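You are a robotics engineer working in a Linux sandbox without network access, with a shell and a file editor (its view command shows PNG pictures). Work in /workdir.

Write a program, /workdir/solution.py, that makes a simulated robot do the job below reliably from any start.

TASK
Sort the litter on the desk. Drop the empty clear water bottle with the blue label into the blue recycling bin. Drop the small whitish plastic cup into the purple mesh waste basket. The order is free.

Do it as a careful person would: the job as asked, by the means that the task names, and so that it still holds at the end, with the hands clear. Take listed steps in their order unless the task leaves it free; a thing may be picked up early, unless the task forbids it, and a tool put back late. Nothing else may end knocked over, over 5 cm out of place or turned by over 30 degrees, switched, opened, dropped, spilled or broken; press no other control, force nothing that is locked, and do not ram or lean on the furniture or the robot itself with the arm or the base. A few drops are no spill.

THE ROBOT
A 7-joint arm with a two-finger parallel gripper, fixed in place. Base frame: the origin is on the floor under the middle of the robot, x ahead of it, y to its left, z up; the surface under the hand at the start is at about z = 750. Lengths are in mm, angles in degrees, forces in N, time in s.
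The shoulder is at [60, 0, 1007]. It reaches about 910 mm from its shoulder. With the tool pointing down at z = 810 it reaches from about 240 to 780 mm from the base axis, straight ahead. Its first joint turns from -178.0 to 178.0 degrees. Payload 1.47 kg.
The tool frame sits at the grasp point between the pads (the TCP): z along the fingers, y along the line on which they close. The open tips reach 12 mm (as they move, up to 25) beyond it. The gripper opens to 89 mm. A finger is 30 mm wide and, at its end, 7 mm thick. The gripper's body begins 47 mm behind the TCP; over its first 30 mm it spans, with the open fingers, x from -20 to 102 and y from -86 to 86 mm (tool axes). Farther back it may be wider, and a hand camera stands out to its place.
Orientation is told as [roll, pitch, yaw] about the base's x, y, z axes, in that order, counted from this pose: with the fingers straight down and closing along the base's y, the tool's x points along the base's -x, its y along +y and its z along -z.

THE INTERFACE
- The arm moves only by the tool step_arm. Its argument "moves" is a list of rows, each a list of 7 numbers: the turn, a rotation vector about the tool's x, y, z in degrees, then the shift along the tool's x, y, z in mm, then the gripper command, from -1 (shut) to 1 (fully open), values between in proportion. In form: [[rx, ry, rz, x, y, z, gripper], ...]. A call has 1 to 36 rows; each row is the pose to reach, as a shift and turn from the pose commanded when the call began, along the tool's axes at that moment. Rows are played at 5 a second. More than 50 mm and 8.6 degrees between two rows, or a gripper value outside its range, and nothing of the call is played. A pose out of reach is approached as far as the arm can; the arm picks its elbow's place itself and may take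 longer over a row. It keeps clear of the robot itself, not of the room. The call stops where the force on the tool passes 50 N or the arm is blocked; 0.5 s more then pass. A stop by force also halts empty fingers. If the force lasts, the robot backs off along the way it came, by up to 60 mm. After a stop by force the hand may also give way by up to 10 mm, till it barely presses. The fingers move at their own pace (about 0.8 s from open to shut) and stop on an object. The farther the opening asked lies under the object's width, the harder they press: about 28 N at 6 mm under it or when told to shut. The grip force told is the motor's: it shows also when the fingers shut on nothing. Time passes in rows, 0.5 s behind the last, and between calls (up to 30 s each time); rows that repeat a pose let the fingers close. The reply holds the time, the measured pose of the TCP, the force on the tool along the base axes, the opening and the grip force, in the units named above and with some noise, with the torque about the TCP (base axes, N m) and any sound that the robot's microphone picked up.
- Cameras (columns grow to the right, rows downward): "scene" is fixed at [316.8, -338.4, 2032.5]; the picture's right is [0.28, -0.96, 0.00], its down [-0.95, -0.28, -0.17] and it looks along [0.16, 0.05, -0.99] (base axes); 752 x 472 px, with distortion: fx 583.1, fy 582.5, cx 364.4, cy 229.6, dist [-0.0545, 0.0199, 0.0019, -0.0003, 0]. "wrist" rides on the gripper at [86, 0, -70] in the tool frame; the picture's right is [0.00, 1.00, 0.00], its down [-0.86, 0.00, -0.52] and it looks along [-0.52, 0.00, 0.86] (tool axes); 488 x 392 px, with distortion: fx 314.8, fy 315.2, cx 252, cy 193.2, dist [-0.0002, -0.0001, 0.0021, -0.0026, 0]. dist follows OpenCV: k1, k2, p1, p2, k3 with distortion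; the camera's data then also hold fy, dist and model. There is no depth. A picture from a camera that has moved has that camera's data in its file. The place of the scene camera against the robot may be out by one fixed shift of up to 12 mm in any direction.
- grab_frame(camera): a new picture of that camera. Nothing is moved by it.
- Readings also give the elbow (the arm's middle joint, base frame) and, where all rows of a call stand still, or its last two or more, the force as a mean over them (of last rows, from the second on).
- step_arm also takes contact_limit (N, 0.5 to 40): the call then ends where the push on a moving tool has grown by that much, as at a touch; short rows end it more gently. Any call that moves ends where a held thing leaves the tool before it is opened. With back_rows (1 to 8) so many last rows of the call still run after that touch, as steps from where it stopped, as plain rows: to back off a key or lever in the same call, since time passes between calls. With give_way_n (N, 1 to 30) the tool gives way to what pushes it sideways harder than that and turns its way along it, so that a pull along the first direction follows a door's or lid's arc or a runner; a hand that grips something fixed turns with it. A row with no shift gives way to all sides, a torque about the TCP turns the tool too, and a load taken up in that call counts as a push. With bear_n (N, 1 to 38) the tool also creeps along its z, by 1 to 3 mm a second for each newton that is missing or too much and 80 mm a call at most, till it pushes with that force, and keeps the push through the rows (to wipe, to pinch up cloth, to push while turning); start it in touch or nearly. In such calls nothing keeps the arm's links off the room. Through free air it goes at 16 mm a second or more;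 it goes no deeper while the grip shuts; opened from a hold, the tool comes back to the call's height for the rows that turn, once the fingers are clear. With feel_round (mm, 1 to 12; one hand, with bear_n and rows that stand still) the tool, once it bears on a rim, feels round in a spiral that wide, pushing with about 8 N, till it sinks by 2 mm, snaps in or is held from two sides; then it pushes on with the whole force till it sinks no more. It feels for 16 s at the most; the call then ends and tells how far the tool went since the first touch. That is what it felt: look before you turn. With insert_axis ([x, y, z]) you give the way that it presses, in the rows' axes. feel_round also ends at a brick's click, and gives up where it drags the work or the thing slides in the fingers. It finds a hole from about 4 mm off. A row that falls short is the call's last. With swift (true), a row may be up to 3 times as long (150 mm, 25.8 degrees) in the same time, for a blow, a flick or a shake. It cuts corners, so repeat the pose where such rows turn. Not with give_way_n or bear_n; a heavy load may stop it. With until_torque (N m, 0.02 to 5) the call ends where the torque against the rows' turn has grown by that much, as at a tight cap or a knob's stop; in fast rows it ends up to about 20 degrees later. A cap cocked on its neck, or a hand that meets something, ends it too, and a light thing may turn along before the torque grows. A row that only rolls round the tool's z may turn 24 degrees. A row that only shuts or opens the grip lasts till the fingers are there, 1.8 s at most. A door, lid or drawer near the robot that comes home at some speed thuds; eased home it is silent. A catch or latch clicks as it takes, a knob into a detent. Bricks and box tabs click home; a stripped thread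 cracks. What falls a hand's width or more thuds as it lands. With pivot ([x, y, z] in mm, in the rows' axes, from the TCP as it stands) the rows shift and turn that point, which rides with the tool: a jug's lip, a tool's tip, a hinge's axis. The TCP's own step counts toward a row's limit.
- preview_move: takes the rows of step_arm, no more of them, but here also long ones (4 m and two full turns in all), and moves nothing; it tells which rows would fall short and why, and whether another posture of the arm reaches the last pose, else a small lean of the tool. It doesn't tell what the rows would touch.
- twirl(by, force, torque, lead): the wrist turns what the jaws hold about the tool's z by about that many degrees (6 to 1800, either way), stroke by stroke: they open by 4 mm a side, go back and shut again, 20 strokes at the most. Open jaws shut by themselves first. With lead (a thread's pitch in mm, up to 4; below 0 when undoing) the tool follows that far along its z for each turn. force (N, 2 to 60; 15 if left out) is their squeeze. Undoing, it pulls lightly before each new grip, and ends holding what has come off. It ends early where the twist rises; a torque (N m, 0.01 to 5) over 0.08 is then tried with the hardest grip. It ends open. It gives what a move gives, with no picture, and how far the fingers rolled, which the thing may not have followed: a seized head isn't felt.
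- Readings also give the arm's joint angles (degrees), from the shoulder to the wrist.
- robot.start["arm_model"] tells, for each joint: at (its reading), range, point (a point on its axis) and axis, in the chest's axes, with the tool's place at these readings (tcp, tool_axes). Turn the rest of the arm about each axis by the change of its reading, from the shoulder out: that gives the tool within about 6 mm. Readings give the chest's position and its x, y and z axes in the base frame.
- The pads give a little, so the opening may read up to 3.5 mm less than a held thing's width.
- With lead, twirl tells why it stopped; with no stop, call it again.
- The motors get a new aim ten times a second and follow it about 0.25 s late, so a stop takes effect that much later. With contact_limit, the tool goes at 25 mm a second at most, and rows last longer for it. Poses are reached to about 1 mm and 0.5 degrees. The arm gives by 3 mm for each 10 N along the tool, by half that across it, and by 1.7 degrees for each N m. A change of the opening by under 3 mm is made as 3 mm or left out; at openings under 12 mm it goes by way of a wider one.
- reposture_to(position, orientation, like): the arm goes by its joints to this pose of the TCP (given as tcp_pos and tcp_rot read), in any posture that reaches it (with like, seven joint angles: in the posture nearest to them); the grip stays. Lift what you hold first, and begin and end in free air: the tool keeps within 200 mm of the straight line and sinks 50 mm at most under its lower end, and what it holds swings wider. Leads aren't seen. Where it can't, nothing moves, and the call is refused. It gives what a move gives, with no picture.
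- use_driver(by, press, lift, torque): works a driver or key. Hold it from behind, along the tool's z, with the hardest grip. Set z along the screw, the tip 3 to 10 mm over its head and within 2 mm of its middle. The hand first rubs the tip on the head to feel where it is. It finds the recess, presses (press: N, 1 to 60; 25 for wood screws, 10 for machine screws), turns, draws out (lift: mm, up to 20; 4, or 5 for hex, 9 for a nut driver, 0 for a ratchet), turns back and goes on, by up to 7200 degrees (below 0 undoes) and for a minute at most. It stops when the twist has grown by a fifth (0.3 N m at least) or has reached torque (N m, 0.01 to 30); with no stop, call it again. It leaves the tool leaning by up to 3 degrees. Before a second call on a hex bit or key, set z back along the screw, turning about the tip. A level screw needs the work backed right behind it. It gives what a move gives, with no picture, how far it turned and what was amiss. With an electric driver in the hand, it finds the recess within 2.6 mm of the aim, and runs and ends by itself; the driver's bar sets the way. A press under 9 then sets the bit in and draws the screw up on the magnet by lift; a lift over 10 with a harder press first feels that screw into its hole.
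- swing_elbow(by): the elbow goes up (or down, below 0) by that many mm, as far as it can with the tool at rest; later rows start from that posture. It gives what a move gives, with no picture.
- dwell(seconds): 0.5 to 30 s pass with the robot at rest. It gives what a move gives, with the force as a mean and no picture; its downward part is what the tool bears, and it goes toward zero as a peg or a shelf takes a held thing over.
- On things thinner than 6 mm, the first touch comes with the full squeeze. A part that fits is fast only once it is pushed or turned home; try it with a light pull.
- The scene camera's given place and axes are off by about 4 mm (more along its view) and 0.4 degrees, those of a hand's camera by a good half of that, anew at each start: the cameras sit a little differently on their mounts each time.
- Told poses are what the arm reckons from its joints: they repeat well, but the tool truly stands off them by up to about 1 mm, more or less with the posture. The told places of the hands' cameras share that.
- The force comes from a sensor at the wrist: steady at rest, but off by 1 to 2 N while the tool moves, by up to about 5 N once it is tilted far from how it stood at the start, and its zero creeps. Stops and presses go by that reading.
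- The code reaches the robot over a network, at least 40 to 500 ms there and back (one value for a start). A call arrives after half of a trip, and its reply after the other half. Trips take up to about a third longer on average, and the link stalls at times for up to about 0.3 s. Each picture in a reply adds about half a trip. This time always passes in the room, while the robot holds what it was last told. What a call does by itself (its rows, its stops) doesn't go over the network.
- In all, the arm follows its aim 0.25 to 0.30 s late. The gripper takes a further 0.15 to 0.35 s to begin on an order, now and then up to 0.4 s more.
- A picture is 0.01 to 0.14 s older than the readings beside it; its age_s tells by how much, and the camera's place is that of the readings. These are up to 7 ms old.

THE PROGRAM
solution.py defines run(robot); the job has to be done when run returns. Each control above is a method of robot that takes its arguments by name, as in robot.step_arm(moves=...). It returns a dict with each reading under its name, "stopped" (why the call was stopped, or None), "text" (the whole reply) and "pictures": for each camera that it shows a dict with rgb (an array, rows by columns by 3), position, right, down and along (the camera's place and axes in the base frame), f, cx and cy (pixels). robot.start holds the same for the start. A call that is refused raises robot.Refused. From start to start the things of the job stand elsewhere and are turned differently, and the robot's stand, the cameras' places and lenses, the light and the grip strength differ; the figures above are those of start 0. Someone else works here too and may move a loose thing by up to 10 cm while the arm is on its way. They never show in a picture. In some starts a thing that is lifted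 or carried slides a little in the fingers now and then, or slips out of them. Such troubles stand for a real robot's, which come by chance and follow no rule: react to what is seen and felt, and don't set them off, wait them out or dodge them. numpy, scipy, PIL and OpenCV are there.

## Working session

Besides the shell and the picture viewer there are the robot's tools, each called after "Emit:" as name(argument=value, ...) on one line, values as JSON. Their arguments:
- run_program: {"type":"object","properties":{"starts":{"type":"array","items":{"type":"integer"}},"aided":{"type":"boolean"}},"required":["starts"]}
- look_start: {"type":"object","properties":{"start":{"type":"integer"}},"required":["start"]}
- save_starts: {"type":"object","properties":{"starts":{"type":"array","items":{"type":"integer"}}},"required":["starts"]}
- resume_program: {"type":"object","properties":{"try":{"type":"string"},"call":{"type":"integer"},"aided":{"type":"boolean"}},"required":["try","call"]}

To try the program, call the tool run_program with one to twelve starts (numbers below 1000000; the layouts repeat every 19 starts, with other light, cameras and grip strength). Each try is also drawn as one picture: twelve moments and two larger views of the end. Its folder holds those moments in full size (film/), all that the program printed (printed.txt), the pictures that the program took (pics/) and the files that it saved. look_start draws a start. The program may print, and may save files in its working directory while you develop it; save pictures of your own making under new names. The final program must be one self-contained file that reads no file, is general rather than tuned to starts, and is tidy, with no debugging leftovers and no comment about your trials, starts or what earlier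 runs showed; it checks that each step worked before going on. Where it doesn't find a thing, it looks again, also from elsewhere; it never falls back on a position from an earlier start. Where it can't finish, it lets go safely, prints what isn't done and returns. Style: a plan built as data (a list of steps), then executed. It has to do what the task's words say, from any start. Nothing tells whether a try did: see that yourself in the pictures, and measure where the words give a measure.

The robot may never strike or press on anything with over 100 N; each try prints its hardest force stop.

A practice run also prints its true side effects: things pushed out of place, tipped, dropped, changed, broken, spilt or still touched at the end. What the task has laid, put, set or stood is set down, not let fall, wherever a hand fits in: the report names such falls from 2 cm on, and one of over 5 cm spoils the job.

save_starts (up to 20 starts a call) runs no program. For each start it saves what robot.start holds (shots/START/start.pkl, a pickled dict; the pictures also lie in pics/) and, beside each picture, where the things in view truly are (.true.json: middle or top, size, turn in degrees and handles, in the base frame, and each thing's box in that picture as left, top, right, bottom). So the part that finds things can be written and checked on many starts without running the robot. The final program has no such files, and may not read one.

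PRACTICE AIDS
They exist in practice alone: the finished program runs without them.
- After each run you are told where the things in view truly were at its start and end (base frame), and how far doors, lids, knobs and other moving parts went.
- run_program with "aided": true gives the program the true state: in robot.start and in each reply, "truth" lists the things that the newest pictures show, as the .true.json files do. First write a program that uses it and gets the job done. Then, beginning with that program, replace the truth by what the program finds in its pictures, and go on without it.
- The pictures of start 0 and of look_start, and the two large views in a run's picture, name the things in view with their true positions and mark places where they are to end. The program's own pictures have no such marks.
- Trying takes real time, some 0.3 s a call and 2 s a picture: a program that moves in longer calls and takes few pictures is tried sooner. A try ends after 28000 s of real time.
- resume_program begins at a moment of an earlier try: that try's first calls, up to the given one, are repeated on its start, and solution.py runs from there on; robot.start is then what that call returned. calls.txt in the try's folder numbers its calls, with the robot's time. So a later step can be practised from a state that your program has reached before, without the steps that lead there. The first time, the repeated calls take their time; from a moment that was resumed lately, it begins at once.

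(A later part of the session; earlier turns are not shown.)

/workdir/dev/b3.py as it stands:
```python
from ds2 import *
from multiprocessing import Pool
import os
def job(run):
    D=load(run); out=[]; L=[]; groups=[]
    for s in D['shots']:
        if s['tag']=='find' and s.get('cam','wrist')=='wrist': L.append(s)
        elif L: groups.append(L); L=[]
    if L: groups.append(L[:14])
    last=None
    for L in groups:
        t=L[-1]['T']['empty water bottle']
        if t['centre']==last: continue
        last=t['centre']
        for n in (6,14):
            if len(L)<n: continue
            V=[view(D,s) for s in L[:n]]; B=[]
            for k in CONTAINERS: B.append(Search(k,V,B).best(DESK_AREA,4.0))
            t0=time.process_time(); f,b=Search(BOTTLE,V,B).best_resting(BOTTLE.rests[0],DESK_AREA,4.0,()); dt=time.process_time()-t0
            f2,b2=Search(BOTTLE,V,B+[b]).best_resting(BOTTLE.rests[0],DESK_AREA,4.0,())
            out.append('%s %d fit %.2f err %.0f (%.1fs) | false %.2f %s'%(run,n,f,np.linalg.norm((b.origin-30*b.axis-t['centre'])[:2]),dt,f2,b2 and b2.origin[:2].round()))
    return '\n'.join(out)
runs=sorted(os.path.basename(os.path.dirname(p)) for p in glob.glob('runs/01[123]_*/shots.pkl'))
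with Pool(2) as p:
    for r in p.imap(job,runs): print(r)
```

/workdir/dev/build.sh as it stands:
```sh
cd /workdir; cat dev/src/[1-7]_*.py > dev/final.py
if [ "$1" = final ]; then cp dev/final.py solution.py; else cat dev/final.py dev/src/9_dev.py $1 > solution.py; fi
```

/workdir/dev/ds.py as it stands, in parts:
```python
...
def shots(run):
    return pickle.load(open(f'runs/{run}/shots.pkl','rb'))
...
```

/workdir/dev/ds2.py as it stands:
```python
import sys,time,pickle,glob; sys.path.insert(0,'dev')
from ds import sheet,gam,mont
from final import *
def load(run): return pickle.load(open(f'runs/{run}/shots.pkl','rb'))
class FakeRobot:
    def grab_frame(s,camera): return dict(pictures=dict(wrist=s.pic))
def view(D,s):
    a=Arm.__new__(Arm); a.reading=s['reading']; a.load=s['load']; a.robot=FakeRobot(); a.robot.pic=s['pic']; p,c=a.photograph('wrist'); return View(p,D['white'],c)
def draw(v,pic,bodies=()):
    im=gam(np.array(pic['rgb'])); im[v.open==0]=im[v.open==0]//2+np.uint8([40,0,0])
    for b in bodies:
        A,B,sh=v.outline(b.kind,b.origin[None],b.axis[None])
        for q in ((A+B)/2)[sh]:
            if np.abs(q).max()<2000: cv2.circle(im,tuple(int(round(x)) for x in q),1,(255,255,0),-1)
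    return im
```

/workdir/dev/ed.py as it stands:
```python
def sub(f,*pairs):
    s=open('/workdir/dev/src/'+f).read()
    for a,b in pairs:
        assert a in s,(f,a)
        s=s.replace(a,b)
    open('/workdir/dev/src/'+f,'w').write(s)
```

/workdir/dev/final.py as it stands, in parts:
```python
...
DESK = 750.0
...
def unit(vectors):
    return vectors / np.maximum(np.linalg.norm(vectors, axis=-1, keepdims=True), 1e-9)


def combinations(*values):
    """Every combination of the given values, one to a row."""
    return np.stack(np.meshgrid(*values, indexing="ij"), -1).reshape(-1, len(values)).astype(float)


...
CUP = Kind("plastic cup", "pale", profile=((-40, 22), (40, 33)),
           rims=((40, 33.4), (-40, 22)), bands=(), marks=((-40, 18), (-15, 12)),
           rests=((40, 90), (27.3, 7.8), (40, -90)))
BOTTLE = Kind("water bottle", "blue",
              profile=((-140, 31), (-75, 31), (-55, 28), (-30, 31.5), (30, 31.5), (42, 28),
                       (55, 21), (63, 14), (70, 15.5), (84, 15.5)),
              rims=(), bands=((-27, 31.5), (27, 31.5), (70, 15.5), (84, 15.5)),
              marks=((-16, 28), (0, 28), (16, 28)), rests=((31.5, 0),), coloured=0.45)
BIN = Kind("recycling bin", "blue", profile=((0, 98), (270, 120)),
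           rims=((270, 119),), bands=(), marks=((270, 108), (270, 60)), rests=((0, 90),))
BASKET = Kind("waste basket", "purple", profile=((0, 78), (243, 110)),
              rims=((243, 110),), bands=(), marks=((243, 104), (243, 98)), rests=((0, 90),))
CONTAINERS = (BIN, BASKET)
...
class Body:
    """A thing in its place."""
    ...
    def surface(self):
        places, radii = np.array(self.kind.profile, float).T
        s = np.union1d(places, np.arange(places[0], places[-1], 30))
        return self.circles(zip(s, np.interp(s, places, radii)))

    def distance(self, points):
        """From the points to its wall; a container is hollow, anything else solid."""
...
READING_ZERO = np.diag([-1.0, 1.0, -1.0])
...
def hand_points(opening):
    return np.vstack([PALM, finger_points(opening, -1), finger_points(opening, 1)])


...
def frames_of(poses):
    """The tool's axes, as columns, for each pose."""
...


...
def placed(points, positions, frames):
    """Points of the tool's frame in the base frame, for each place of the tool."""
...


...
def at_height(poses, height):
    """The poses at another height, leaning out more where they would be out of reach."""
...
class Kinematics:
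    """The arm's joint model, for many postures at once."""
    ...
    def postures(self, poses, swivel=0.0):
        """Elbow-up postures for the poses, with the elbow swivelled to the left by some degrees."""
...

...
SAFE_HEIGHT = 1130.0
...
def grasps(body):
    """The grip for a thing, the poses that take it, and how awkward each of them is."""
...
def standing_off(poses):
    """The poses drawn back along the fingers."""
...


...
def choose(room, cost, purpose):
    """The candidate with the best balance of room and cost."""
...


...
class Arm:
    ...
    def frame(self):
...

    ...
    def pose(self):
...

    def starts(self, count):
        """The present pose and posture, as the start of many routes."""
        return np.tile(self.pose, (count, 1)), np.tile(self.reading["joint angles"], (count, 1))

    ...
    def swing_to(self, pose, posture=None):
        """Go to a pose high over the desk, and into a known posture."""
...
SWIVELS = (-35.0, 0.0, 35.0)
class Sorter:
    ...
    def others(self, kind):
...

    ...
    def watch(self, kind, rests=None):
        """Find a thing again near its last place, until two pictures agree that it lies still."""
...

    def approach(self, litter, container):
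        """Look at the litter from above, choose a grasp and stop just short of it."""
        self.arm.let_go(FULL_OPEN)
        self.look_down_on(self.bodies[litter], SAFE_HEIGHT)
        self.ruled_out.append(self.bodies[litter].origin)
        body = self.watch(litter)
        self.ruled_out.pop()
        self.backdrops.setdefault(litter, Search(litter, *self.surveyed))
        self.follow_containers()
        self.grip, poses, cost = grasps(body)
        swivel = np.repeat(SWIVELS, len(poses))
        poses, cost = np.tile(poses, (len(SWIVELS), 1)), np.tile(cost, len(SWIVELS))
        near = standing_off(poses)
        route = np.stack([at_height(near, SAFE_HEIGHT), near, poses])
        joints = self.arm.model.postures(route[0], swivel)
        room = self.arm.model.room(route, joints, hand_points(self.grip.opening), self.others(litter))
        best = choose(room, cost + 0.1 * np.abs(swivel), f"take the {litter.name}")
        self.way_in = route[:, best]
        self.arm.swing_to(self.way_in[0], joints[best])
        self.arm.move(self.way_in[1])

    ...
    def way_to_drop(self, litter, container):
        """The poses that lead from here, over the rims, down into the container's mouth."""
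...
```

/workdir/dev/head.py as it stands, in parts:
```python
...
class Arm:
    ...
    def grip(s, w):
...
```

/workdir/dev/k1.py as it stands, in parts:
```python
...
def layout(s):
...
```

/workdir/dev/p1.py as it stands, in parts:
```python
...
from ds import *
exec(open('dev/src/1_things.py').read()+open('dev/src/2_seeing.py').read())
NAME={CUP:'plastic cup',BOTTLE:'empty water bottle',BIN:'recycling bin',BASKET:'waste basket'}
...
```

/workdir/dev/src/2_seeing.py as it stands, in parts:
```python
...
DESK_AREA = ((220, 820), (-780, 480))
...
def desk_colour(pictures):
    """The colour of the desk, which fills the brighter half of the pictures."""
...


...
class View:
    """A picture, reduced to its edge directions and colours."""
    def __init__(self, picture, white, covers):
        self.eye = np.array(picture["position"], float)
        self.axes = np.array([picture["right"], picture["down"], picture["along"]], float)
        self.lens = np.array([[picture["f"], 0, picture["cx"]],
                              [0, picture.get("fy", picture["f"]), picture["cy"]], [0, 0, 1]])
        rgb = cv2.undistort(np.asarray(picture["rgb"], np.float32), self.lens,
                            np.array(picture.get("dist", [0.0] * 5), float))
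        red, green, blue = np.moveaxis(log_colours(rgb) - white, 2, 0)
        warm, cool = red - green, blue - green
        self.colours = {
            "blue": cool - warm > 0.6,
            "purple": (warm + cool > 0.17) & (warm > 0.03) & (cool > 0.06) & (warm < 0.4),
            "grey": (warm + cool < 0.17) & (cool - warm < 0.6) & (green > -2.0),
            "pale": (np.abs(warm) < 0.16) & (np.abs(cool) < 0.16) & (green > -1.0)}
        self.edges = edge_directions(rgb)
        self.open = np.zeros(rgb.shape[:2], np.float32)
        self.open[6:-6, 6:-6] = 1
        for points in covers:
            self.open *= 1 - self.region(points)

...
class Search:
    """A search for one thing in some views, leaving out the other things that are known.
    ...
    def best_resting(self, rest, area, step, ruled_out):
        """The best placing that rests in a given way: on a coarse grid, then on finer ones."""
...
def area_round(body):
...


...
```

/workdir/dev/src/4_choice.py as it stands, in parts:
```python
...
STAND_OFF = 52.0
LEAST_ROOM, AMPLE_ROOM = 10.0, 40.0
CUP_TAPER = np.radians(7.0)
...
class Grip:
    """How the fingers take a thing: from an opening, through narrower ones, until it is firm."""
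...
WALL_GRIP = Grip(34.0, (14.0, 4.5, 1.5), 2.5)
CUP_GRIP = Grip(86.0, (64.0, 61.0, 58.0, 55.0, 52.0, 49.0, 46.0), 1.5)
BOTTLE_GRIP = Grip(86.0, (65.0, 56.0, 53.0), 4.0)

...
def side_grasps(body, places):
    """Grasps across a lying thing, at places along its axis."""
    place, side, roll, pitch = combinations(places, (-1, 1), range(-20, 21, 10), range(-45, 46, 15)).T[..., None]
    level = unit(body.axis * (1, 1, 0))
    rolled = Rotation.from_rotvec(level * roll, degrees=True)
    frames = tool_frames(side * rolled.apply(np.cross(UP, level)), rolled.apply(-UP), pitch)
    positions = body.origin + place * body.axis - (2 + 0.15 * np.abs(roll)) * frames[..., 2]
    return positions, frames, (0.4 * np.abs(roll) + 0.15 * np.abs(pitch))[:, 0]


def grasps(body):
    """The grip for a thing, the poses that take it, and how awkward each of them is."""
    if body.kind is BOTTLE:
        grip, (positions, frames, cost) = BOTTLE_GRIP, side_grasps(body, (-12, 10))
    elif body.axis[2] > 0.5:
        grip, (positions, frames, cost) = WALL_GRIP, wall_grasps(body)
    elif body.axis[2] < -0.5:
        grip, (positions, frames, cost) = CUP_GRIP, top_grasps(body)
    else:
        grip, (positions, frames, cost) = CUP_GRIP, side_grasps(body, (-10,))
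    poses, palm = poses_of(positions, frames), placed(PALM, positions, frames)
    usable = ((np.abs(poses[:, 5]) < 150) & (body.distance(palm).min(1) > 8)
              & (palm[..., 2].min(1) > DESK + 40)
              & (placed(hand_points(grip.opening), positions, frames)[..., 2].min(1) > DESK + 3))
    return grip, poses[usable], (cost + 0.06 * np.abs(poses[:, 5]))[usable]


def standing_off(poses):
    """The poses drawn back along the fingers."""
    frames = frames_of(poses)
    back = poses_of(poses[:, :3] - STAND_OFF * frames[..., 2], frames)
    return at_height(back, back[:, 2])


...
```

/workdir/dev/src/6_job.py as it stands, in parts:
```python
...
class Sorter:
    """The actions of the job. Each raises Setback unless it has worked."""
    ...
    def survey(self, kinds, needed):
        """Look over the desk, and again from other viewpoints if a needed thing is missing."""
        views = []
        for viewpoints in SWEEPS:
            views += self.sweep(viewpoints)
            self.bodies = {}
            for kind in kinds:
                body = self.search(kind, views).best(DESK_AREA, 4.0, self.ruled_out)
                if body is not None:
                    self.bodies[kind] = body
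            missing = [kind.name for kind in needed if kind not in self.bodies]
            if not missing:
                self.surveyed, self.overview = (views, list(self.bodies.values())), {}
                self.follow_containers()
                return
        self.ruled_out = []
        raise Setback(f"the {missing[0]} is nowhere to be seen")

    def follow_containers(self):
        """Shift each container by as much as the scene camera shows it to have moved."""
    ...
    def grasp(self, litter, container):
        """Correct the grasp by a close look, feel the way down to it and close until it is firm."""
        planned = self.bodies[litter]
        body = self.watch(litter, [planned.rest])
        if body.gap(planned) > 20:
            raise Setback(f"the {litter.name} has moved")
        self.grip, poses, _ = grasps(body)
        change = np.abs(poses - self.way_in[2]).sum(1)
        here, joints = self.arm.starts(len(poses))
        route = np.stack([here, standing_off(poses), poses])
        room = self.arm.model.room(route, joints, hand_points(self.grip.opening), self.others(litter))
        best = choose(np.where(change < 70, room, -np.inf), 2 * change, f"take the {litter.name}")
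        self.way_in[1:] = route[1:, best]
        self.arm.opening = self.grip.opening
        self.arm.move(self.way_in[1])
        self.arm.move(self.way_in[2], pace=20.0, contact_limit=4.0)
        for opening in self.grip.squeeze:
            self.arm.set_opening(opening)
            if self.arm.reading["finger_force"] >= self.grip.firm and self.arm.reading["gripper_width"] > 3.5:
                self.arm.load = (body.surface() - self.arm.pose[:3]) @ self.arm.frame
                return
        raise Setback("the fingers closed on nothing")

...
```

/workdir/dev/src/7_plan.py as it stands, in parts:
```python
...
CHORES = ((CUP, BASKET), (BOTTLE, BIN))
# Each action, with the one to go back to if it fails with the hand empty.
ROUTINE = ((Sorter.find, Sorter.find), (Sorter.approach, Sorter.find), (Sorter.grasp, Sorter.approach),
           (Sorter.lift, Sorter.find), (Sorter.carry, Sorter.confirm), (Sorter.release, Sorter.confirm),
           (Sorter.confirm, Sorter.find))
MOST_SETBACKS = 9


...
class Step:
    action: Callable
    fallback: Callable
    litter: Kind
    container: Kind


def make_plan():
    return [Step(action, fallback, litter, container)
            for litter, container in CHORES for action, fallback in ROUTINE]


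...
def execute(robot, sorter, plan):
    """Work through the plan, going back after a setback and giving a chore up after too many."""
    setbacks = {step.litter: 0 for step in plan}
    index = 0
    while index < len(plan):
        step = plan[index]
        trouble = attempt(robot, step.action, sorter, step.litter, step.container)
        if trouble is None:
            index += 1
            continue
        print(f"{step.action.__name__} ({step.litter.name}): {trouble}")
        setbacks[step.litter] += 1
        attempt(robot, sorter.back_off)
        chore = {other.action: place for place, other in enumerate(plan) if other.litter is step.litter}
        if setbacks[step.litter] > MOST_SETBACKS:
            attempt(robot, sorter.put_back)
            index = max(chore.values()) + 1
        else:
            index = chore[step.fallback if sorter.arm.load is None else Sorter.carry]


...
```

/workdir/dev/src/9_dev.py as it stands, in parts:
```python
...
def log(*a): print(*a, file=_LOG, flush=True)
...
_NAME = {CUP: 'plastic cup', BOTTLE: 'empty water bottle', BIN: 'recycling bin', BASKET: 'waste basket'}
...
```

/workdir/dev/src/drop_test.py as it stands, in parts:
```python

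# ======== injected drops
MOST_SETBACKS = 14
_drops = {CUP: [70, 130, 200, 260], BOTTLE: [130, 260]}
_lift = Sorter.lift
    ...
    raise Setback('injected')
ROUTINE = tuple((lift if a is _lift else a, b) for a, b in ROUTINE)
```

```bash
cd /workdir; python3 - <<'E'
import sys; sys.path.insert(0,'dev')
from ed import sub
sub('2_seeing.py',('"blue": cool - warm > 0.6,','"blue": cool - warm > 0.7,'))
E
sh dev/build.sh; cat > dev/b6.py <<'E'
from ds2 import *
import os
for run in sorted(os.path.basename(os.path.dirname(p)) for p in glob.glob('runs/01[23]_*/shots.pkl')):
    D=load(run); L=[s for s in D['shots'] if s['tag']=='find' and s.get('cam','wrist')=='wrist'][:6]
    V=[view(D,s) for s in L]
    f,b=Search(BIN,V).best_resting(BIN.rests[0],DESK_AREA,4.0,())
    sc=[]
    for s in [s for s in D['shots'] if s['cam']=='scene'][:4]:
        sc.append(round(float(Search(BIN,[View(s['pic'],desk_colour([s['pic']]),[])]).best_resting(BIN.rests[0],area_round(b),4.0,())[0]),2))
    print(run,'%.2f'%f,sc)
E
python3 dev/b6.py;  OMP_NUM_THREADS=1 python3 dev/b3.py | awk '{printf "%s %s %s/%s; ", $1,$2,$4,$10}'
```

```text
012_start11 0.71 [0.83, 0.84, 0.83, 0.83]
012_start12 0.77 [0.47, 0.85, 0.86, 0.85]
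012_start14 0.67 [0.87, 0.88, 0.87, 0.88]
012_start15 0.68 [0.89, 0.89, 0.89, 0.89]
012_start2 0.76 [0.89, 0.89, 0.89, 0.89]
012_start5 0.71 [0.88, 0.88, 0.88, 0.88]
013_start1 0.77 [0.85, 0.85, 0.85, 0.85]
013_start17 0.69 [0.87, 0.87, 0.87, 0.87]
013_start18 0.75 [0.85, 0.85, 0.85, 0.85]
013_start4 0.69 [0.86, 0.86, 0.86, 0.86]
011_start16 6 0.38/0.00; 011_start2 6 0.49/0.00; 011_start8 6 0.46/0.00; 011_start9 6 0.47/0.00; 012_start11 6 0.46/0.00; 012_start12 6 0.47/0.00; 012_start14 6 0.44/0.00; 012_start15 6 0.49/0.00; 012_start2 6 0.50/0.00; 012_start5 6 0.50/0.00; 013_start1 6 0.45/0.00; 013_start1 6 0.43/0.00; 013_start1 14 0.52/0.00; 013_start1 6 0.46/0.00; 013_start17 6 0.45/0.00; 013_start17 6 0.43/0.00; 013_start17 6 0.34/0.00; 013_start18 6 0.48/0.00; 013_start18 6 0.48/0.00; 013_start18 14 0.53/0.00; 013_start4 6 0.45/0.00; 013_start4 6 0.46/0.00; 013_start4 6 0.23/0.00; 013_start4 14 0.36/0.00; 
```

```bash
cd /workdir; python3 - <<'E'
import sys; sys.path.insert(0,'dev')
from ed import sub
sub('6_job.py',('''        planned = self.bodies[litter]
        body = self.watch''','''        self.follow_containers()
        planned = self.bodies[litter]
        body = self.watch'''))
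sub('7_plan.py',
('''# Each action, with the one to go back to if it fails with the hand empty.
ROUTINE = ((Sorter.find, Sorter.find), (Sorter.approach, Sorter.find), (Sorter.grasp, Sorter.approach),
           (Sorter.lift, Sorter.find), (Sorter.carry, Sorter.confirm), (Sorter.release, Sorter.confirm),
           (Sorter.confirm, Sorter.find))
MOST_SETBACKS = 9
''','''# Each action, the one to go back to if it fails with the hand empty, and how often it may fail.
ROUTINE = ((Sorter.find, Sorter.find, 2),
           (Sorter.approach, Sorter.find, 4),
           (Sorter.grasp, Sorter.approach, 5),
           (Sorter.lift, Sorter.find, 5),
           (Sorter.carry, Sorter.confirm, 4),
           (Sorter.release, Sorter.confirm, 3),
           (Sorter.confirm, Sorter.find, 5))
'''),
('''    fallback: Callable
''','''    fallback: Callable
    retries: int
'''),
('''    return [Step(action, fallback, litter, container)
            for litter, container in CHORES for action, fallback in ROUTINE]''',
'''    return [Step(*entry, litter, container) for litter, container in CHORES for entry in ROUTINE]'''),
("    setbacks = {step.litter: 0 for step in plan}\n","    setbacks = [0] * len(plan)\n"),
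("setbacks[step.litter] += 1","setbacks[index] += 1"),
("if setbacks[step.litter] > MOST_SETBACKS:","if setbacks[index] > step.retries:"))
sub('drop_test.py',("MOST_SETBACKS = 14\n",""),("_drops = {CUP: [70, 130, 200, 260], BOTTLE: [130, 260]}","_drops = {CUP: [], BOTTLE: [60, 150, 250, 330]}"),
("tuple((lift if a is _lift else a, b) for a, b in ROUTINE)","tuple((lift if a is _lift else a, b, c + 2 * (a is _lift)) for a, b, c in ROUTINE)"))
E
sh dev/build.sh dev/src/drop_test.py; python3 -c "import solution"; rm -f log.txt
```

```text
(no output)
```

Emit:
run_program(starts=[0,3,7,10], aided=true)

```text
start 0: the program ran to its end; ended at 231 s after 177 calls; force stops 0; side effects: none; picture: runs/014_start0/film.png
truly, at the start (base frame, mm): empty water bottle middle [660.0, 169.0, 781.0], turned 89.0 degrees; recycling bin middle [610.0, -200.0, 885.0], turned -90.0 degrees; plastic cup middle [442.0, 0.0, 790.0], turned 134.0 degrees; waste basket middle [531.0, -640.0, 872.0], turned 84.0 degrees
truly, at the end (base frame, mm): empty water bottle middle [672.0, -40.0, 781.0], turned 89.0 degrees; recycling bin middle [610.0, -200.0, 885.0], turned -90.0 degrees; plastic cup middle [575.0, -655.0, 794.0], turned 46.0 degrees; waste basket middle [531.0, -640.0, 872.0], turned 84.0 degrees
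truly, parts that move: small power strip switch turns from -12 (shut) to 12 (open) degrees: 12 at the start, 12 to 12 on the way, 12 at the end; fan rotor turns from 0 (shut) to 360 (open) degrees: -0 at the start, -0 to -0 on the way, -0 at the end; fan head turns from -6 (shut) to 35 (open) degrees: -0.3 at the start, -0.3 to -0.3 on the way, -0.3 at the end; fan speed dial turns from 0 (shut) to 90 (open) degrees: 0 at the start, 0 to 0 on the way, 0 at the end; fan clip lever turns from 0 (shut) to 26 (open) degrees: -0 at the start, -0 to -0 on the way, -0 at the end
lift (water bottle): injected
approach (water bottle): no room to take the water bottle
approach (water bottle): no room to take the water bottle
approach (water bottle): no room to take the water bottle
approach (water bottle): no room to take the water bottle
approach (water bottle): no room to take the water bottle
Done: dropped the plastic cup into the waste basket.
NOT DONE: could not get the water bottle into the recycling bin.

start 3: the program ran to its end; ended at 391 s after 249 calls; force stops 0; side effects: none; picture: runs/014_start3/film.png
truly, at the start (base frame, mm): empty water bottle middle [610.0, 269.0, 781.0], turned 89.0 degrees; recycling bin middle [497.0, -164.0, 885.0], turned 78.0 degrees; plastic cup middle [397.0, 249.0, 790.0], turned 104.0 degrees; waste basket middle [527.0, -464.0, 872.0], turned -69.0 degrees
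truly, at the end (base frame, mm): empty water bottle middle [657.0, -90.0, 785.0], turned -105.0 degrees; recycling bin middle [497.0, -164.0, 885.0], turned 78.0 degrees; plastic cup middle [530.0, -511.0, 794.0], turned 61.0 degrees; waste basket middle [527.0, -464.0, 872.0], turned -69.0 degrees
truly, parts that move: small power strip switch turns from -12 (shut) to 12 (open) degrees: 12 at the start, 12 to 12 on the way, 12 at the end; fan rotor turns from 0 (shut) to 360 (open) degrees: -0 at the start, -0 to -0 on the way, -0 at the end; fan head turns from -6 (shut) to 35 (open) degrees: -0.3 at the start, -0.3 to -0.3 on the way, -0.3 at the end; fan speed dial turns from 0 (shut) to 90 (open) degrees: 0 at the start, 0 to 0 on the way, 0 at the end; fan clip lever turns from 0 (shut) to 26 (open) degrees: -0 at the start, -0 to -0 on the way, -0 at the end
lift (water bottle): injected
lift (water bottle): injected
lift (water bottle): injected
approach (water bottle): no room to take the water bottle
approach (water bottle): no room to take the water bottle
approach (water bottle): no room to take the water bottle
approach (water bottle): no room to take the water bottle
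approach (water bottle): no room to take the water bottle
Done: dropped the plastic cup into the waste basket.
NOT DONE: could not get the water bottle into the recycling bin.

start 7: the program ran to its end; ended at 337 s after 239 calls; force stops 0; side effects: none; picture: runs/014_start7/film.png
truly, at the start (base frame, mm): empty water bottle middle [710.0, 169.0, 781.0], turned 89.0 degrees; recycling bin middle [626.0, -200.0, 885.0], turned -91.0 degrees; plastic cup middle [450.0, 58.0, 790.0], turned 159.0 degrees; waste basket middle [622.0, -595.0, 872.0], turned 127.0 degrees
truly, at the end (base frame, mm): empty water bottle middle [810.0, 392.0, 781.0], turned -75.0 degrees; recycling bin middle [626.0, -200.0, 885.0], turned -91.0 degrees; plastic cup middle [606.0, -652.0, 782.0], turned 175.0 degrees; waste basket middle [628.0, -645.0, 872.0], turned 127.0 degrees
truly, parts that move: fan rotor turns from 0 (shut) to 360 (open) degrees: -0 at the start, -0 to -0 on the way, -0 at the end; fan head turns from -6 (shut) to 35 (open) degrees: -0.3 at the start, -0.3 to -0.3 on the way, -0.3 at the end; fan speed dial turns from 0 (shut) to 90 (open) degrees: 0 at the start, 0 to 0 on the way, 0 at the end; fan clip lever turns from 0 (shut) to 26 (open) degrees: -0 at the start, -0 to -0 on the way, -0 at the end; small power strip switch turns from -12 (shut) to 12 (open) degrees: 12 at the start, 12 to 12 on the way, 12 at the end; desktop computer power button slides from 0 (shut) to 2 (open) mm: -0 at the start, -0 to -0 on the way, -0 at the end
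lift (water bottle): injected
lift (water bottle): injected
lift (water bottle): injected
lift (water bottle): injected
carry (water bottle): no room to reach into the recycling bin
carry (water bottle): no room to reach into the recycling bin
carry (water bottle): no room to reach into the recycling bin
carry (water bottle): no room to reach into the recycling bin
carry (water bottle): no room to reach into the recycling bin
Done: dropped the plastic cup into the waste basket.
NOT DONE: could not get the water bottle into the recycling bin.

start 10: the program ran to its end; ended at 393 s after 247 calls; force stops 0; side effects: none; picture: runs/014_start10/film.png
truly, at the start (base frame, mm): empty water bottle middle [660.0, 219.0, 781.0], turned 89.0 degrees; recycling bin middle [483.0, -222.0, 885.0], turned -76.0 degrees; plastic cup middle [490.0, -1.0, 790.0], turned 91.0 degrees; waste basket middle [603.0, -522.0, 872.0], turned 81.0 degrees
truly, at the end (base frame, mm): empty water bottle middle [695.0, -394.0, 781.0], turned 81.0 degrees; recycling bin middle [483.0, -222.0, 885.0], turned -76.0 degrees; plastic cup middle [647.0, -511.0, 794.0], turned -78.0 degrees; waste basket middle [603.0, -522.0, 872.0], turned 81.0 degrees
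truly, parts that move: small power strip switch turns from -12 (shut) to 12 (open) degrees: 12 at the start, 12 to 12 on the way, 12 at the end; fan rotor turns from 0 (shut) to 360 (open) degrees: -0 at the start, -0 to -0 on the way, -0 at the end; fan head turns from -6 (shut) to 35 (open) degrees: -0.3 at the start, -0.3 to -0.3 on the way, -0.3 at the end; fan speed dial turns from 0 (shut) to 90 (open) degrees: 0 at the start, 0 to 0 on the way, 0 at the end; fan clip lever turns from 0 (shut) to 26 (open) degrees: -0 at the start, -0 to -0 on the way, -0 at the end
lift (water bottle): injected
lift (water bottle): injected
lift (water bottle): injected
approach (water bottle): no room to take the water bottle
approach (water bottle): no room to take the water bottle
approach (water bottle): no room to take the water bottle
approach (water bottle): no room to take the water bottle
approach (water bottle): no room to take the water bottle
Done: dropped the plastic cup into the waste basket.
NOT DONE: could not get the water bottle into the recycling bin.
```

```bash
cd /workdir; cat dev/k1.py; grep -h DROP runs/014_*/log.txt; grep -E "way|choose|CHOSE" runs/014_start7/log.txt | tail -12 | cut -c1-200; grep -B8 -m1 "SETBACK carry" runs/014_start7/log.txt | cut -c1-200
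```

```text
import sys,time,pickle,json,glob; sys.path.insert(0,'dev')
from final import *
np.set_printoptions(precision=0,suppress=True,linewidth=200)
NAME={CUP:'plastic cup',BOTTLE:'empty water bottle',BIN:'recycling bin',BASKET:'waste basket'}
def truth(T,kind):
    t=T[NAME[kind]]; c=np.array(t['centre'],float)
    if kind in CONTAINERS: return Body(kind,np.array([*c[:2],DESK]),UP)
    if kind is CUP: return Body(kind,c,UP)
    ax=np.array([-np.sin(np.radians(t['yaw'])),np.cos(np.radians(t['yaw'])),0]); return Body(kind,c+30*ax,ax)
def layout(s):
    T={t['name']:t for f in glob.glob(f'shots/{s}/pics/*.true.json') for t in (lambda j: j if isinstance(j,list) else j.get('things',j))(json.load(open(f)))}
    return pickle.load(open(f'shots/{s}/start.pkl','rb')),{k:truth(T,k) for k in NAME}
def plan(M,B,kind,cont):
    grip,poses,cost=grasps(B[kind]); others=[b for k,b in B.items() if k is not kind and k is not CUP]
    sw=np.repeat(SWIVELS,len(poses)); poses,cost=np.tile(poses,(3,1)),np.tile(cost,3); near=standing_off(poses); route=np.stack([at_height(near,SAFE_HEIGHT),near,poses])
    J=M.postures(route[0],sw); room=M.room(route,J,hand_points(grip.opening),others); k=choose(room,cost+0.1*abs(sw),'take')
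    g=poses[k]; load=(B[kind].surface()-g[:3])@frames_of(g[None])[0]
    p,gap,c=drops(B[cont],load); here=np.tile(route[0,k],(len(p),1)); over=clear_of_rims(p,load); raised=at_height(here,np.maximum(over[:,2],clear_of_rims(here,load)[:,2]))
    r2=M.room(np.stack([here,raised,over,p]),np.tile(J[k],(len(p),1)),np.vstack([hand_points(89),load]),others); j=choose(np.minimum(r2,gap),c,'drop')
    return '%s sw%d room %.0f -> %s over %.0f/%.0f room %.0f gap %.0f'%(g[3:],sw[k],room[k],p[j][2:],over[j][2],over[j][3],r2[j],gap[j])
if __name__=='__main__':
  for s in range(19):
    st,B=layout(s); M=Kinematics(st); t0=time.time()
    if s==2:
        J=np.array([[10,34,14,98,-11,47,30.]]); P,A,tcp,R=M.forward(J); p=poses_of(tcp,R); print('known contact',p,M.room(np.stack([p,p]),J,hand_points(89),[B[BIN]]))
    print(s,plan(M,B,CUP,BASKET),'|',plan(M,B,BOTTLE,BIN),'%.1fs'%(time.time()-t0),flush=True)
DROP water bottle 60 [660.0, 170.0, 840.0] 90 -> [672.0, -40.0, 781.0] 90 dist 210
DROP water bottle 60 [660.0, 220.0, 839.0] 90 -> [668.0, 301.0, 781.0] 90 dist 81
DROP water bottle 150 [667.0, 302.0, 928.0] 91 -> [667.0, 352.0, 781.0] 90 dist 50
DROP water bottle 250 [666.0, 354.0, 1028.0] 101 -> [695.0, -394.0, 781.0] 90 dist 749
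DROP water bottle 60 [610.0, 269.0, 840.0] 90 -> [625.0, 233.0, 781.0] 90 dist 39
DROP water bottle 150 [626.0, 232.0, 930.0] 90 -> [636.0, 264.0, 781.0] 90 dist 34
DROP water bottle 250 [635.0, 263.0, 1028.0] 92 -> [657.0, -90.0, 785.0] 93 dist 354
DROP water bottle 60 [709.0, 171.0, 840.0] 90 -> [728.0, 118.0, 781.0] 90 dist 56
DROP water bottle 150 [728.0, 119.0, 932.0] 90 -> [735.0, 303.0, 782.0] 90 dist 184
DROP water bottle 250 [736.0, 303.0, 1034.0] 107 -> [807.0, 356.0, 783.0] 91 dist 89
DROP water bottle 330 [781.0, 351.0, 1116.0] 96 -> [810.0, 390.0, 781.0] 90 dist 49
    choose take the water bottle 23 max room 100
    CHOSE take the water bottle room 100 cost 10
    choose take the water bottle 69 max room 100
    CHOSE take the water bottle room 100 cost 5
    way [[748.0, 374.0, 1130.0, 40.0, -7.0, -12.0], [748.0, 374.0, 828.0, 29.0, -7.0, -12.0], [773.0, 381.0, 783.0, 29.0, -7.0, -11.0]]
    choose take the water bottle 23 max room 100
    CHOSE take the water bottle room 100 cost 4
    choose reach into the recycling bin 180 max room 9
    choose reach into the recycling bin 180 max room 9
    choose reach into the recycling bin 180 max room 9
    choose reach into the recycling bin 180 max room 9
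    choose reach into the recycling bin 180 max room 9
225 step 313.4 [770, 380, 783] J [30, 66, -2, 56, -12, 30, 24] F [0.0, 0.0, -0.5] w 58.9 f 5.6
== lift
226 step 314.9 [746, 374, 828] J [31, 54, -2, 70, -13, 28, 25] F [0.1, -0.1, -1.3] w 58.9 f 5.2
227 step 317.8 [748, 372, 1131] J [30, 38, 0, 55, -10, 48, 20] F [0.1, -0.6, -0.7] w 58.9 f 5.6
== carry
    see recycling bin 90 1 fit 0.84 ([620.0, -190.0], 0) err [-6.0, 10.0] tilt 0 0.1s
    see waste basket 90 1 fit 0.87 ([617.0, -643.0], 0) err [-11.0, 2.0] tilt 0 0.0s
    choose reach into the recycling bin 180 max room 9
SETBACK carry no room to reach into the recycling bin ([787.0, 382.0, 1137.0], -63.0, 102)
```

```bash
cd /workdir; cat > dev/k2.py <<'E'
from k1 import *
import final
from multiprocessing import Pool
def lying(kind,xy,h):
    sl=np.radians(kind.rests[-1 if kind is BOTTLE else 1][1]); h=np.radians(h)
    return Body(kind,np.array([*xy,DESK+kind.rests[-1 if kind is BOTTLE else 1][0]]),np.array([np.cos(h)*np.cos(sl),np.sin(h)*np.cos(sl),np.sin(sl)]))
def clear(b,B,m): return all(o.distance(b.surface()).min()>m-4*(o.kind in CONTAINERS) and (o.kind not in CONTAINERS or np.linalg.norm((b.origin-o.origin)[:2])>100) for k,o in B.items() if k is not b.kind)
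def cases(n=30):
    r=np.random.default_rng(1); out=[]
    for cls in ('b-touch','b-any','b-moved','c-lying','c-touch','c-moved'):
        i=0
        while i<n:
            s=int(r.integers(19)); st,B=layout(s); bn=B[BIN].origin[:2]; edge=B[BOTTLE].origin[0]+30-365
            kind=BOTTLE if cls[0]=='b' else CUP
            if kind is BOTTLE: B.pop(CUP)
            if cls=='b-touch':
                h=180+r.normal()*15; ax=np.array([np.cos(np.radians(h)),np.sin(np.radians(h))]); xy=np.array([B[BOTTLE].origin[0]+r.uniform(-30,60),bn[1]+300])
                while clear(lying(BOTTLE,xy,h),B,r.choice([1,1,15])) and xy[1]>bn[1]-50: xy[1]-=3
                b=lying(BOTTLE,xy+[0,4],h)
            elif cls=='b-any': b=lying(BOTTLE,(r.uniform(500,780),r.uniform(-50,450)),180+r.normal()*25 if r.random()<.7 else r.uniform(0,360))
            elif cls=='c-lying': b=lying(CUP,(r.uniform(edge+30,edge+480),r.uniform(-500,400)),r.uniform(0,360))
            elif cls=='c-touch':
                a=r.uniform(0,6.28); b=lying(CUP,B[CONTAINERS[int(r.random()<.3)]].origin[:2]+r.uniform(125,160)*np.array([np.cos(a),np.sin(a)]),r.uniform(0,360))
                if b.origin[0]<edge+30: continue
            else:
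                k=[kind,BIN][int(r.random()<.5)]; d=(B[BIN].origin-B[kind].origin)[:2]*(1 if k is kind else -1); a=np.arctan2(d[1],d[0])+r.uniform(-1,1)
                B[k]=replace(B[k],origin=B[k].origin+r.uniform(50,100)*np.array([np.cos(a),np.sin(a),0])); b=B[kind]
                if not clear(b,B,10): continue
            if not clear(b,B,0): continue
            B[kind]=b; out.append((cls,s,B,kind)); i+=1
    return out
class FakeArm(Arm):
    def __init__(s,st): s.model=Kinematics(st); s.load=None; s.reading={}
    def put(s,pose,J): s.reading={'tcp_pos':pose[:3],'tcp_rot':Rotation.from_matrix(frames_of(pose[None])[0]@READING_ZERO).as_euler('xyz',degrees=True),'joint angles':J}
def job(i):
    cls,s,B,kind=C[i]; S=Sorter.__new__(Sorter); S.arm=FakeArm(layout(s)[0]); S.bodies=B; t0=time.process_time()
    try: way,J=S.way_to_grasp(kind)
    except Setback: return cls,0,0,time.process_time()-t0
    S.arm.put(way[0],J); S.arm.load=(B[kind].surface()-way[2][:3])@frames_of(way[2][None])[0]
    try: S.way_to_drop(kind,BIN if kind is BOTTLE else BASKET)
    except Setback: return cls,1,0,time.process_time()-t0
    return cls,1,1,time.process_time()-t0
C=cases()
if __name__=='__main__':
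    I=[i for i,c in enumerate(C) if len(sys.argv)<2 or c[0].startswith(sys.argv[1])]
    with Pool(2) as p: R=p.map(job,I)
    for cls in dict.fromkeys(r[0] for r in R):
        a=np.array([r[1:] for r in R if r[0]==cls]); print(cls,len(a),'grasp',a[:,0].sum(),'drop',a[:,1].sum(),'time %.1f max %.1f'%(a[:,2].mean(),a[:,2].max()))
    pickle.dump(dict(zip(I,R)),open('dev/k2.pkl','wb'))
E
python3 - <<'E'
import sys; sys.path.insert(0,'dev')
from ed import sub
sub('6_job.py',
('''    def approach(self, litter, container):''','''    def way_to_grasp(self, litter):
        """The poses that lead from high over the litter down to it, and the posture to start in."""
        self.grip, poses, cost = grasps(self.bodies[litter])
        swivel = np.repeat(SWIVELS, len(poses))
        poses, cost = np.tile(poses, (len(SWIVELS), 1)), np.tile(cost, len(SWIVELS))
        near = standing_off(poses)
        route = np.stack([at_height(near, SAFE_HEIGHT), near, poses])
        joints = self.arm.model.postures(route[0], swivel)
        room = self.arm.model.room(route, joints, hand_points(self.grip.opening), self.others(litter))
        best = choose(room, cost + 0.1 * np.abs(swivel), f"take the {litter.name}")
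        return route[:, best], joints[best]

    def approach(self, litter, container):'''),
('''        body = self.watch(litter)
''','''        self.watch(litter)
'''),
('''        self.grip, poses, cost = grasps(body)
        swivel = np.repeat(SWIVELS, len(poses))
        poses, cost = np.tile(poses, (len(SWIVELS), 1)), np.tile(cost, len(SWIVELS))
        near = standing_off(poses)
        route = np.stack([at_height(near, SAFE_HEIGHT), near, poses])
        joints = self.arm.model.postures(route[0], swivel)
        room = self.arm.model.room(route, joints, hand_points(self.grip.opening), self.others(litter))
        best = choose(room, cost + 0.1 * np.abs(swivel), f"take the {litter.name}")
        self.way_in = route[:, best]
        self.arm.swing_to(self.way_in[0], joints[best])
''','''        self.way_in, posture = self.way_to_grasp(litter)
        self.arm.swing_to(self.way_in[0], posture)
'''))
E
sh dev/build.sh; time OMP_NUM_THREADS=1 python3 dev/k2.py
```

```text
b-touch 30 grasp 2.0 drop 2.0 time 0.2 max 0.9
b-any 30 grasp 28.0 drop 28.0 time 0.9 max 1.2
b-moved 30 grasp 30.0 drop 30.0 time 0.9 max 1.0
c-lying 30 grasp 21.0 drop 21.0 time 0.6 max 0.9
c-touch 30 grasp 0.0 drop 0.0 time 0.2 max 0.2
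c-moved 30 grasp 30.0 drop 30.0 time 2.2 max 2.5
real	1m31.997s
user	2m30.022s
sys	0m3.072s
```

```bash
cd /workdir; cp -r dev/src dev/src_v1; python3 - <<'E'
import sys; sys.path.insert(0,'dev')
from ed import sub
sub('4_choice.py',
('''def standing_off(poses):''','''def standing_off(poses, distance=STAND_OFF):'''),
("poses[:, :3] - STAND_OFF * frames","poses[:, :3] - distance * frames"),
("LEAST_ROOM, AMPLE_ROOM = 10.0, 40.0","LEAST_ROOM, AMPLE_ROOM = 4.0, 40.0"))
sub('6_job.py',
('''        near = standing_off(poses)
        route = np.stack([at_height(near, SAFE_HEIGHT), near, poses])
''','''        route = np.stack([at_height(standing_off(poses, 200), SAFE_HEIGHT), standing_off(poses), poses])
'''))
E
sh dev/build.sh; time OMP_NUM_THREADS=1 python3 dev/k2.py;  python3 - <<'E'
import sys; sys.path.insert(0,'/workdir/dev')
from ed import sub
sub('4_choice.py',
("combinations(places, (-1, 1), range(-20, 21, 10), range(-45, 46, 15))","combinations(places, (-1, 1), range(-40, 41, 10), range(-60, 61, 15))"),
("side_grasps(body, (-12, 10))","side_grasps(body, (-110, -12, 10))"))
E
sh dev/build.sh; time OMP_NUM_THREADS=1 python3 dev/k2.py
```

```text
b-touch 30 grasp 6.0 drop 6.0 time 0.3 max 1.1
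b-any 30 grasp 29.0 drop 29.0 time 1.0 max 1.2
b-moved 30 grasp 30.0 drop 30.0 time 0.9 max 0.9
c-lying 30 grasp 23.0 drop 23.0 time 0.7 max 0.9
c-touch 30 grasp 0.0 drop 0.0 time 0.1 max 0.2
c-moved 30 grasp 30.0 drop 30.0 time 2.1 max 2.6
b-touch 30 grasp 21.0 drop 21.0 time 0.8 max 1.2
b-any 30 grasp 29.0 drop 29.0 time 1.1 max 1.3
b-moved 30 grasp 30.0 drop 30.0 time 0.9 max 1.0
c-lying 30 grasp 23.0 drop 23.0 time 0.7 max 0.9
c-touch 30 grasp 0.0 drop 0.0 time 0.1 max 0.2
c-moved 30 grasp 30.0 drop 30.0 time 2.0 max 2.1
real	1m31.164s
user	2m34.873s
sys	0m1.093s

real	1m39.831s
user	2m48.561s
sys	0m1.107s
```

```bash
cd /workdir; python3 - <<'E'
import sys; sys.path.insert(0,'/workdir/dev')
from ed import sub
sub('4_choice.py',
("""    place, side, roll, pitch = combinations(places, (-1, 1), range(-40, 41, 10), range(-60, 61, 15)).T[..., None]
""","""    place, side, roll, pitch, back = combinations(places, (-1, 1), range(-40, 41, 10), range(-60, 61, 15),
                                                  (2, 7, 12)).T[..., None]
"""),
("(2 + 0.15 * np.abs(roll)) * frames","back * frames"),
("(0.4 * np.abs(roll) + 0.15 * np.abs(pitch))[:, 0]","(0.4 * np.abs(roll) + 0.15 * np.abs(pitch) + back + 0.1 * np.abs(place))[:, 0]"),
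("CUP_GRIP = Grip(86.0,","CUP_GRIP = Grip(78.0,"),("BOTTLE_GRIP = Grip(86.0,","BOTTLE_GRIP = Grip(82.0,"))
E
sh dev/build.sh; time OMP_NUM_THREADS=1 python3 dev/k2.py; cat > dev/k3.py <<'E'
from k2 import *
R=pickle.load(open('dev/k2.pkl','rb'))
for i,(cls,s,B,kind) in enumerate(C):
    if i in R and not R[i][2] and cls in('c-touch','c-lying'):
        b=B[kind]; c=min((B[k] for k in CONTAINERS),key=lambda c:np.linalg.norm(c.origin-b.origin)); d=(b.origin-c.origin)[:2]
        grip,poses,cost=grasps(b); P=placed(hand_points(grip.opening),poses[:,:3],frames_of(poses)); room=np.min([B[k].distance(P).min(1) for k in CONTAINERS],0)
        print(cls,c.kind.name[:5],b.origin[:2],'dist %.0f bearing %.0f rel %.0f'%(np.linalg.norm(d),np.degrees(np.arctan2(d[1],d[0])),np.degrees(np.arccos(unit(d)@unit(b.axis[:2])))),len(poses),'hand room %.0f'%room.max(),poses[room.argmax()][3:])
E
python3 dev/k3.py
```

```text
b-touch 30 grasp 22.0 drop 22.0 time 1.3 max 2.2
b-any 30 grasp 29.0 drop 29.0 time 1.8 max 2.3
b-moved 30 grasp 30.0 drop 30.0 time 1.4 max 1.5
c-lying 30 grasp 24.0 drop 24.0 time 0.9 max 1.2
c-touch 30 grasp 0.0 drop 0.0 time 0.5 max 0.6
c-moved 30 grasp 30.0 drop 30.0 time 2.0 max 2.3
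c-lying recyc [495. 132.] dist 133 bearing 118 rel 166 66 hand room -1 [ -0.   0. 114.]
c-lying recyc [582.  36.] dist 115 bearing 68 rel 70 38 hand room -2 [ -1. -10.  -6.]
c-lying recyc [727. -99.] dist 155 bearing 41 rel 113 28 hand room -1 [-21. -14. -23.]
c-lying recyc [717.  -4.] dist 189 bearing 21 rel 46 66 hand room 27 [-24.  -7.  69.]
c-lying waste [ 606. -496.] dist 132 bearing 20 rel 143 66 hand room 1 [  8. -44. -78.]
c-lying recyc [ 531. -394.] dist 115 bearing -134 rel 141 66 hand room -3 [-19.  24. 130.]
c-touch waste [ 730. -434.] dist 146 bearing 4 rel 157 66 hand room 11 [-25.  -3.  62.]
c-touch waste [ 645. -497.] dist 138 bearing -63 rel 151 28 hand room 3 [-18.  18.  11.]
c-touch recyc [534. -97.] dist 129 bearing 126 rel 105 66 hand room -3 [40. 24. 26.]
c-touch waste [ 566. -499.] dist 139 bearing 113 rel 95 66 hand room -3 [  19.   -6. -107.]
c-touch recyc [ 470. -275.] dist 145 bearing 165 rel 155 66 hand room -1 [35. 31. 36.]
c-touch recyc [ 510. -402.] dist 135 bearing -82 rel 109 50 hand room -3 [ 11. -17.  32.]
c-touch waste [ 607. -771.] dist 152 bearing -60 rel 147 30 hand room 17 [-23.  10.  32.]
c-touch recyc [751. -66.] dist 138 bearing -17 rel 147 66 hand room -0 [-36.  30. 145.]
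c-touch waste [ 727. -663.] dist 144 bearing -14 rel 112 66 hand room 7 [  7. -45. -80.]
c-touch waste [ 592. -770.] dist 146 bearing -101 rel 97 61 hand room -3 [  -6.    8. -142.]
c-touch waste [ 649. -583.] dist 150 bearing -11 rel 84 66 hand room -2 [ -9.  -5. 118.]
c-touch recyc [599. -78.] dist 141 bearing -19 rel 108 66 hand room -3 [ -2.  15. -81.]
c-touch waste [ 623. -535.] dist 148 bearing -49 rel 102 66 hand room 1 [ -7.  45. 100.]
c-touch recyc [503. -96.] dist 128 bearing 81 rel 178 66 hand room -2 [10.  1. 94.]
c-touch recyc [ 530. -208.] dist 130 bearing -177 rel 105 66 hand room -3 [ 34. -32. -38.]
c-touch recyc [ 515. -137.] dist 133 bearing 80 rel 165 66 hand room -2 [ -9.  -3. 110.]
c-touch recyc [ 515. -308.] dist 145 bearing -83 rel 95 66 hand room -4 [  4. -25.  45.]
c-touch recyc [ 575. -116.] dist 137 bearing 113 rel 102 66 hand room -3 [-7.  7. 48.]
c-touch waste [ 679. -690.] dist 126 bearing -43 rel 79 66 hand room -3 [-11. -14.  84.]
c-touch recyc [314. -55.] dist 154 bearing -171 rel 155 38 hand room 4 [45. -3. -3.]
c-touch recyc [ 544. -346.] dist 138 bearing -64 rel 111 66 hand room -4 [-7. 31. 84.]
c-touch recyc [ 726. -309.] dist 148 bearing -47 rel 126 47 hand room 1 [ -31.   -7. -149.]
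c-touch recyc [605. -47.] dist 153 bearing 92 rel 23 66 hand room -2 [ 15. -20.  74.]
c-touch recyc [ 548. -371.] dist 129 bearing -64 rel 52 40 hand room -4 [-10. -15.  23.]
c-touch recyc [ 453. -175.] dist 159 bearing 171 rel 83 66 hand room -3 [  3.  18. -65.]
c-touch recyc [724. -88.] dist 149 bearing 49 rel 112 28 hand room -3 [ 13. -13.  -9.]
c-touch recyc [694. -35.] dist 145 bearing -20 rel 13 55 hand room -3 [-18.  -1. -32.]
c-touch recyc [ 598. -144.] dist 129 bearing -32 rel 126 61 hand room -3 [ -7. -17.  34.]
c-touch recyc [ 766. -301.] dist 146 bearing -44 rel 59 66 hand room -3 [  5. -30. -79.]
c-touch waste [ 693. -381.] dist 126 bearing 30 rel 8 66 hand room -2 [  14.  -21. -110.]
real	2m12.150s
user	3m56.385s
sys	0m1.133s
```

```bash
cd /workdir; python3 - <<'E'
import sys; sys.path.insert(0,'/workdir/dev')
from ed import sub
sub('4_choice.py',
("""    place, side, roll, pitch, back = combinations(places, (-1, 1), range(-40, 41, 10), range(-60, 61, 15),
                                                  (2, 7, 12)).T[..., None]
""","""    choices = combinations(places, (-1, 1), range(-30, 31, 10), range(-60, 61, 15))
    place, side, roll, pitch = choices.T[..., None]
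"""),
("back * frames","(2 + 0.2 * np.abs(roll)) * frames"),
(" + back + 0.1 * np.abs(place))"," + 0.2 * np.abs(place))"),
("CUP_GRIP = Grip(78.0,","CUP_GRIP = Grip(86.0,"),("BOTTLE_GRIP = Grip(82.0,","BOTTLE_GRIP = Grip(86.0,"))
E
sh dev/build.sh; OMP_NUM_THREADS=1 python3 dev/k2.py b-; cat > dev/src/end_test.py <<'E'

# ======== end grips
_sg = side_grasps
def side_grasps(body, places): return _sg(body, places[:1])
CHORES = CHORES[::-1]
_carry = Sorter.carry
def carry(self, litter, container):
    _carry(self, litter, container); self.arm.robot.grab_frame(camera='scene'); t = _SPY[0].T[_NAME[litter]]
    p = self.arm.pose[:3] + self.arm.load @ self.arm.frame.T
    log('HELD', litter.name, t['centre'], t['tilt'], 'model', ((p.min(0) + p.max(0)) / 2).round())
ROUTINE = tuple((carry if a is _carry else a, b, c) for a, b, c in ROUTINE)
E
sh dev/build.sh dev/src/end_test.py
```

```text
b-touch 30 grasp 21.0 drop 21.0 time 0.7 max 1.2
b-any 30 grasp 29.0 drop 29.0 time 1.0 max 1.2
b-moved 30 grasp 30.0 drop 30.0 time 0.9 max 0.9
```

Emit:
run_program(starts=[6,13], aided=true)

```text
start 6: the program ran to its end; ended at 169 s after 131 calls; force stops 0; side effects: none; picture: runs/015_start6/film.png
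truly, at the start (base frame, mm): empty water bottle middle [610.0, 269.0, 781.0], turned 89.0 degrees; recycling bin middle [466.0, -32.0, 885.0], turned -141.0 degrees; plastic cup middle [383.0, 273.0, 790.0], turned 42.0 degrees; waste basket middle [526.0, -423.0, 872.0], turned -62.0 degrees
truly, at the end (base frame, mm): empty water bottle middle [610.0, 269.0, 781.0], turned 89.0 degrees; recycling bin middle [466.0, -32.0, 885.0], turned -141.0 degrees; plastic cup middle [555.0, -407.0, 794.0], turned -42.0 degrees; waste basket middle [526.0, -423.0, 872.0], turned -62.0 degrees
truly, parts that move: small power strip switch turns from -12 (shut) to 12 (open) degrees: 12 at the start, 12 to 12 on the way, 12 at the end; fan rotor turns from 0 (shut) to 360 (open) degrees: -0 at the start, -0 to -0 on the way, -0 at the end; fan head turns from -6 (shut) to 35 (open) degrees: -0.3 at the start, -0.3 to -0.3 on the way, -0.3 at the end; fan speed dial turns from 0 (shut) to 90 (open) degrees: 0 at the start, 0 to 0 on the way, 0 at the end; fan clip lever turns from 0 (shut) to 26 (open) degrees: -0 at the start, -0 to -0 on the way, -0 at the end
grasp (water bottle): the water bottle has moved
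grasp (water bottle): the water bottle has moved
grasp (water bottle): the water bottle has moved
grasp (water bottle): the water bottle has moved
grasp (water bottle): the water bottle has moved
grasp (water bottle): the water bottle has moved
NOT DONE: could not get the water bottle into the recycling bin.
Done: dropped the plastic cup into the waste basket.

start 13: the program ran to its end; ended at 173 s after 145 calls; force stops 0; side effects: none; picture: runs/015_start13/film.png
truly, at the start (base frame, mm): empty water bottle middle [660.0, 219.0, 781.0], turned 89.0 degrees; recycling bin middle [610.0, -150.0, 885.0], turned -90.0 degrees; plastic cup middle [421.0, 80.0, 790.0], turned 172.0 degrees; waste basket middle [571.0, -510.0, 872.0], turned -103.0 degrees
truly, at the end (base frame, mm): empty water bottle middle [660.0, 219.0, 781.0], turned 89.0 degrees; recycling bin middle [610.0, -150.0, 885.0], turned -90.0 degrees; plastic cup middle [615.0, -522.0, 794.0], turned 76.0 degrees; waste basket middle [571.0, -510.0, 872.0], turned -103.0 degrees
truly, parts that move: small power strip switch turns from -12 (shut) to 12 (open) degrees: 12 at the start, 12 to 12 on the way, 12 at the end; fan rotor turns from 0 (shut) to 360 (open) degrees: -0 at the start, -0 to -0 on the way, -0 at the end; fan head turns from -6 (shut) to 35 (open) degrees: -0.3 at the start, -0.3 to -0.3 on the way, -0.3 at the end; fan speed dial turns from 0 (shut) to 90 (open) degrees: 0 at the start, 0 to 0 on the way, 0 at the end; fan clip lever turns from 0 (shut) to 26 (open) degrees: -0 at the start, -0 to -0 on the way, -0 at the end
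grasp (water bottle): the water bottle has moved
grasp (water bottle): lost sight of the water bottle
grasp (water bottle): lost sight of the water bottle
grasp (water bottle): lost sight of the water bottle
grasp (water bottle): the water bottle has moved
grasp (water bottle): lost sight of the water bottle
NOT DONE: could not get the water bottle into the recycling bin.
Done: dropped the plastic cup into the waste basket.
```

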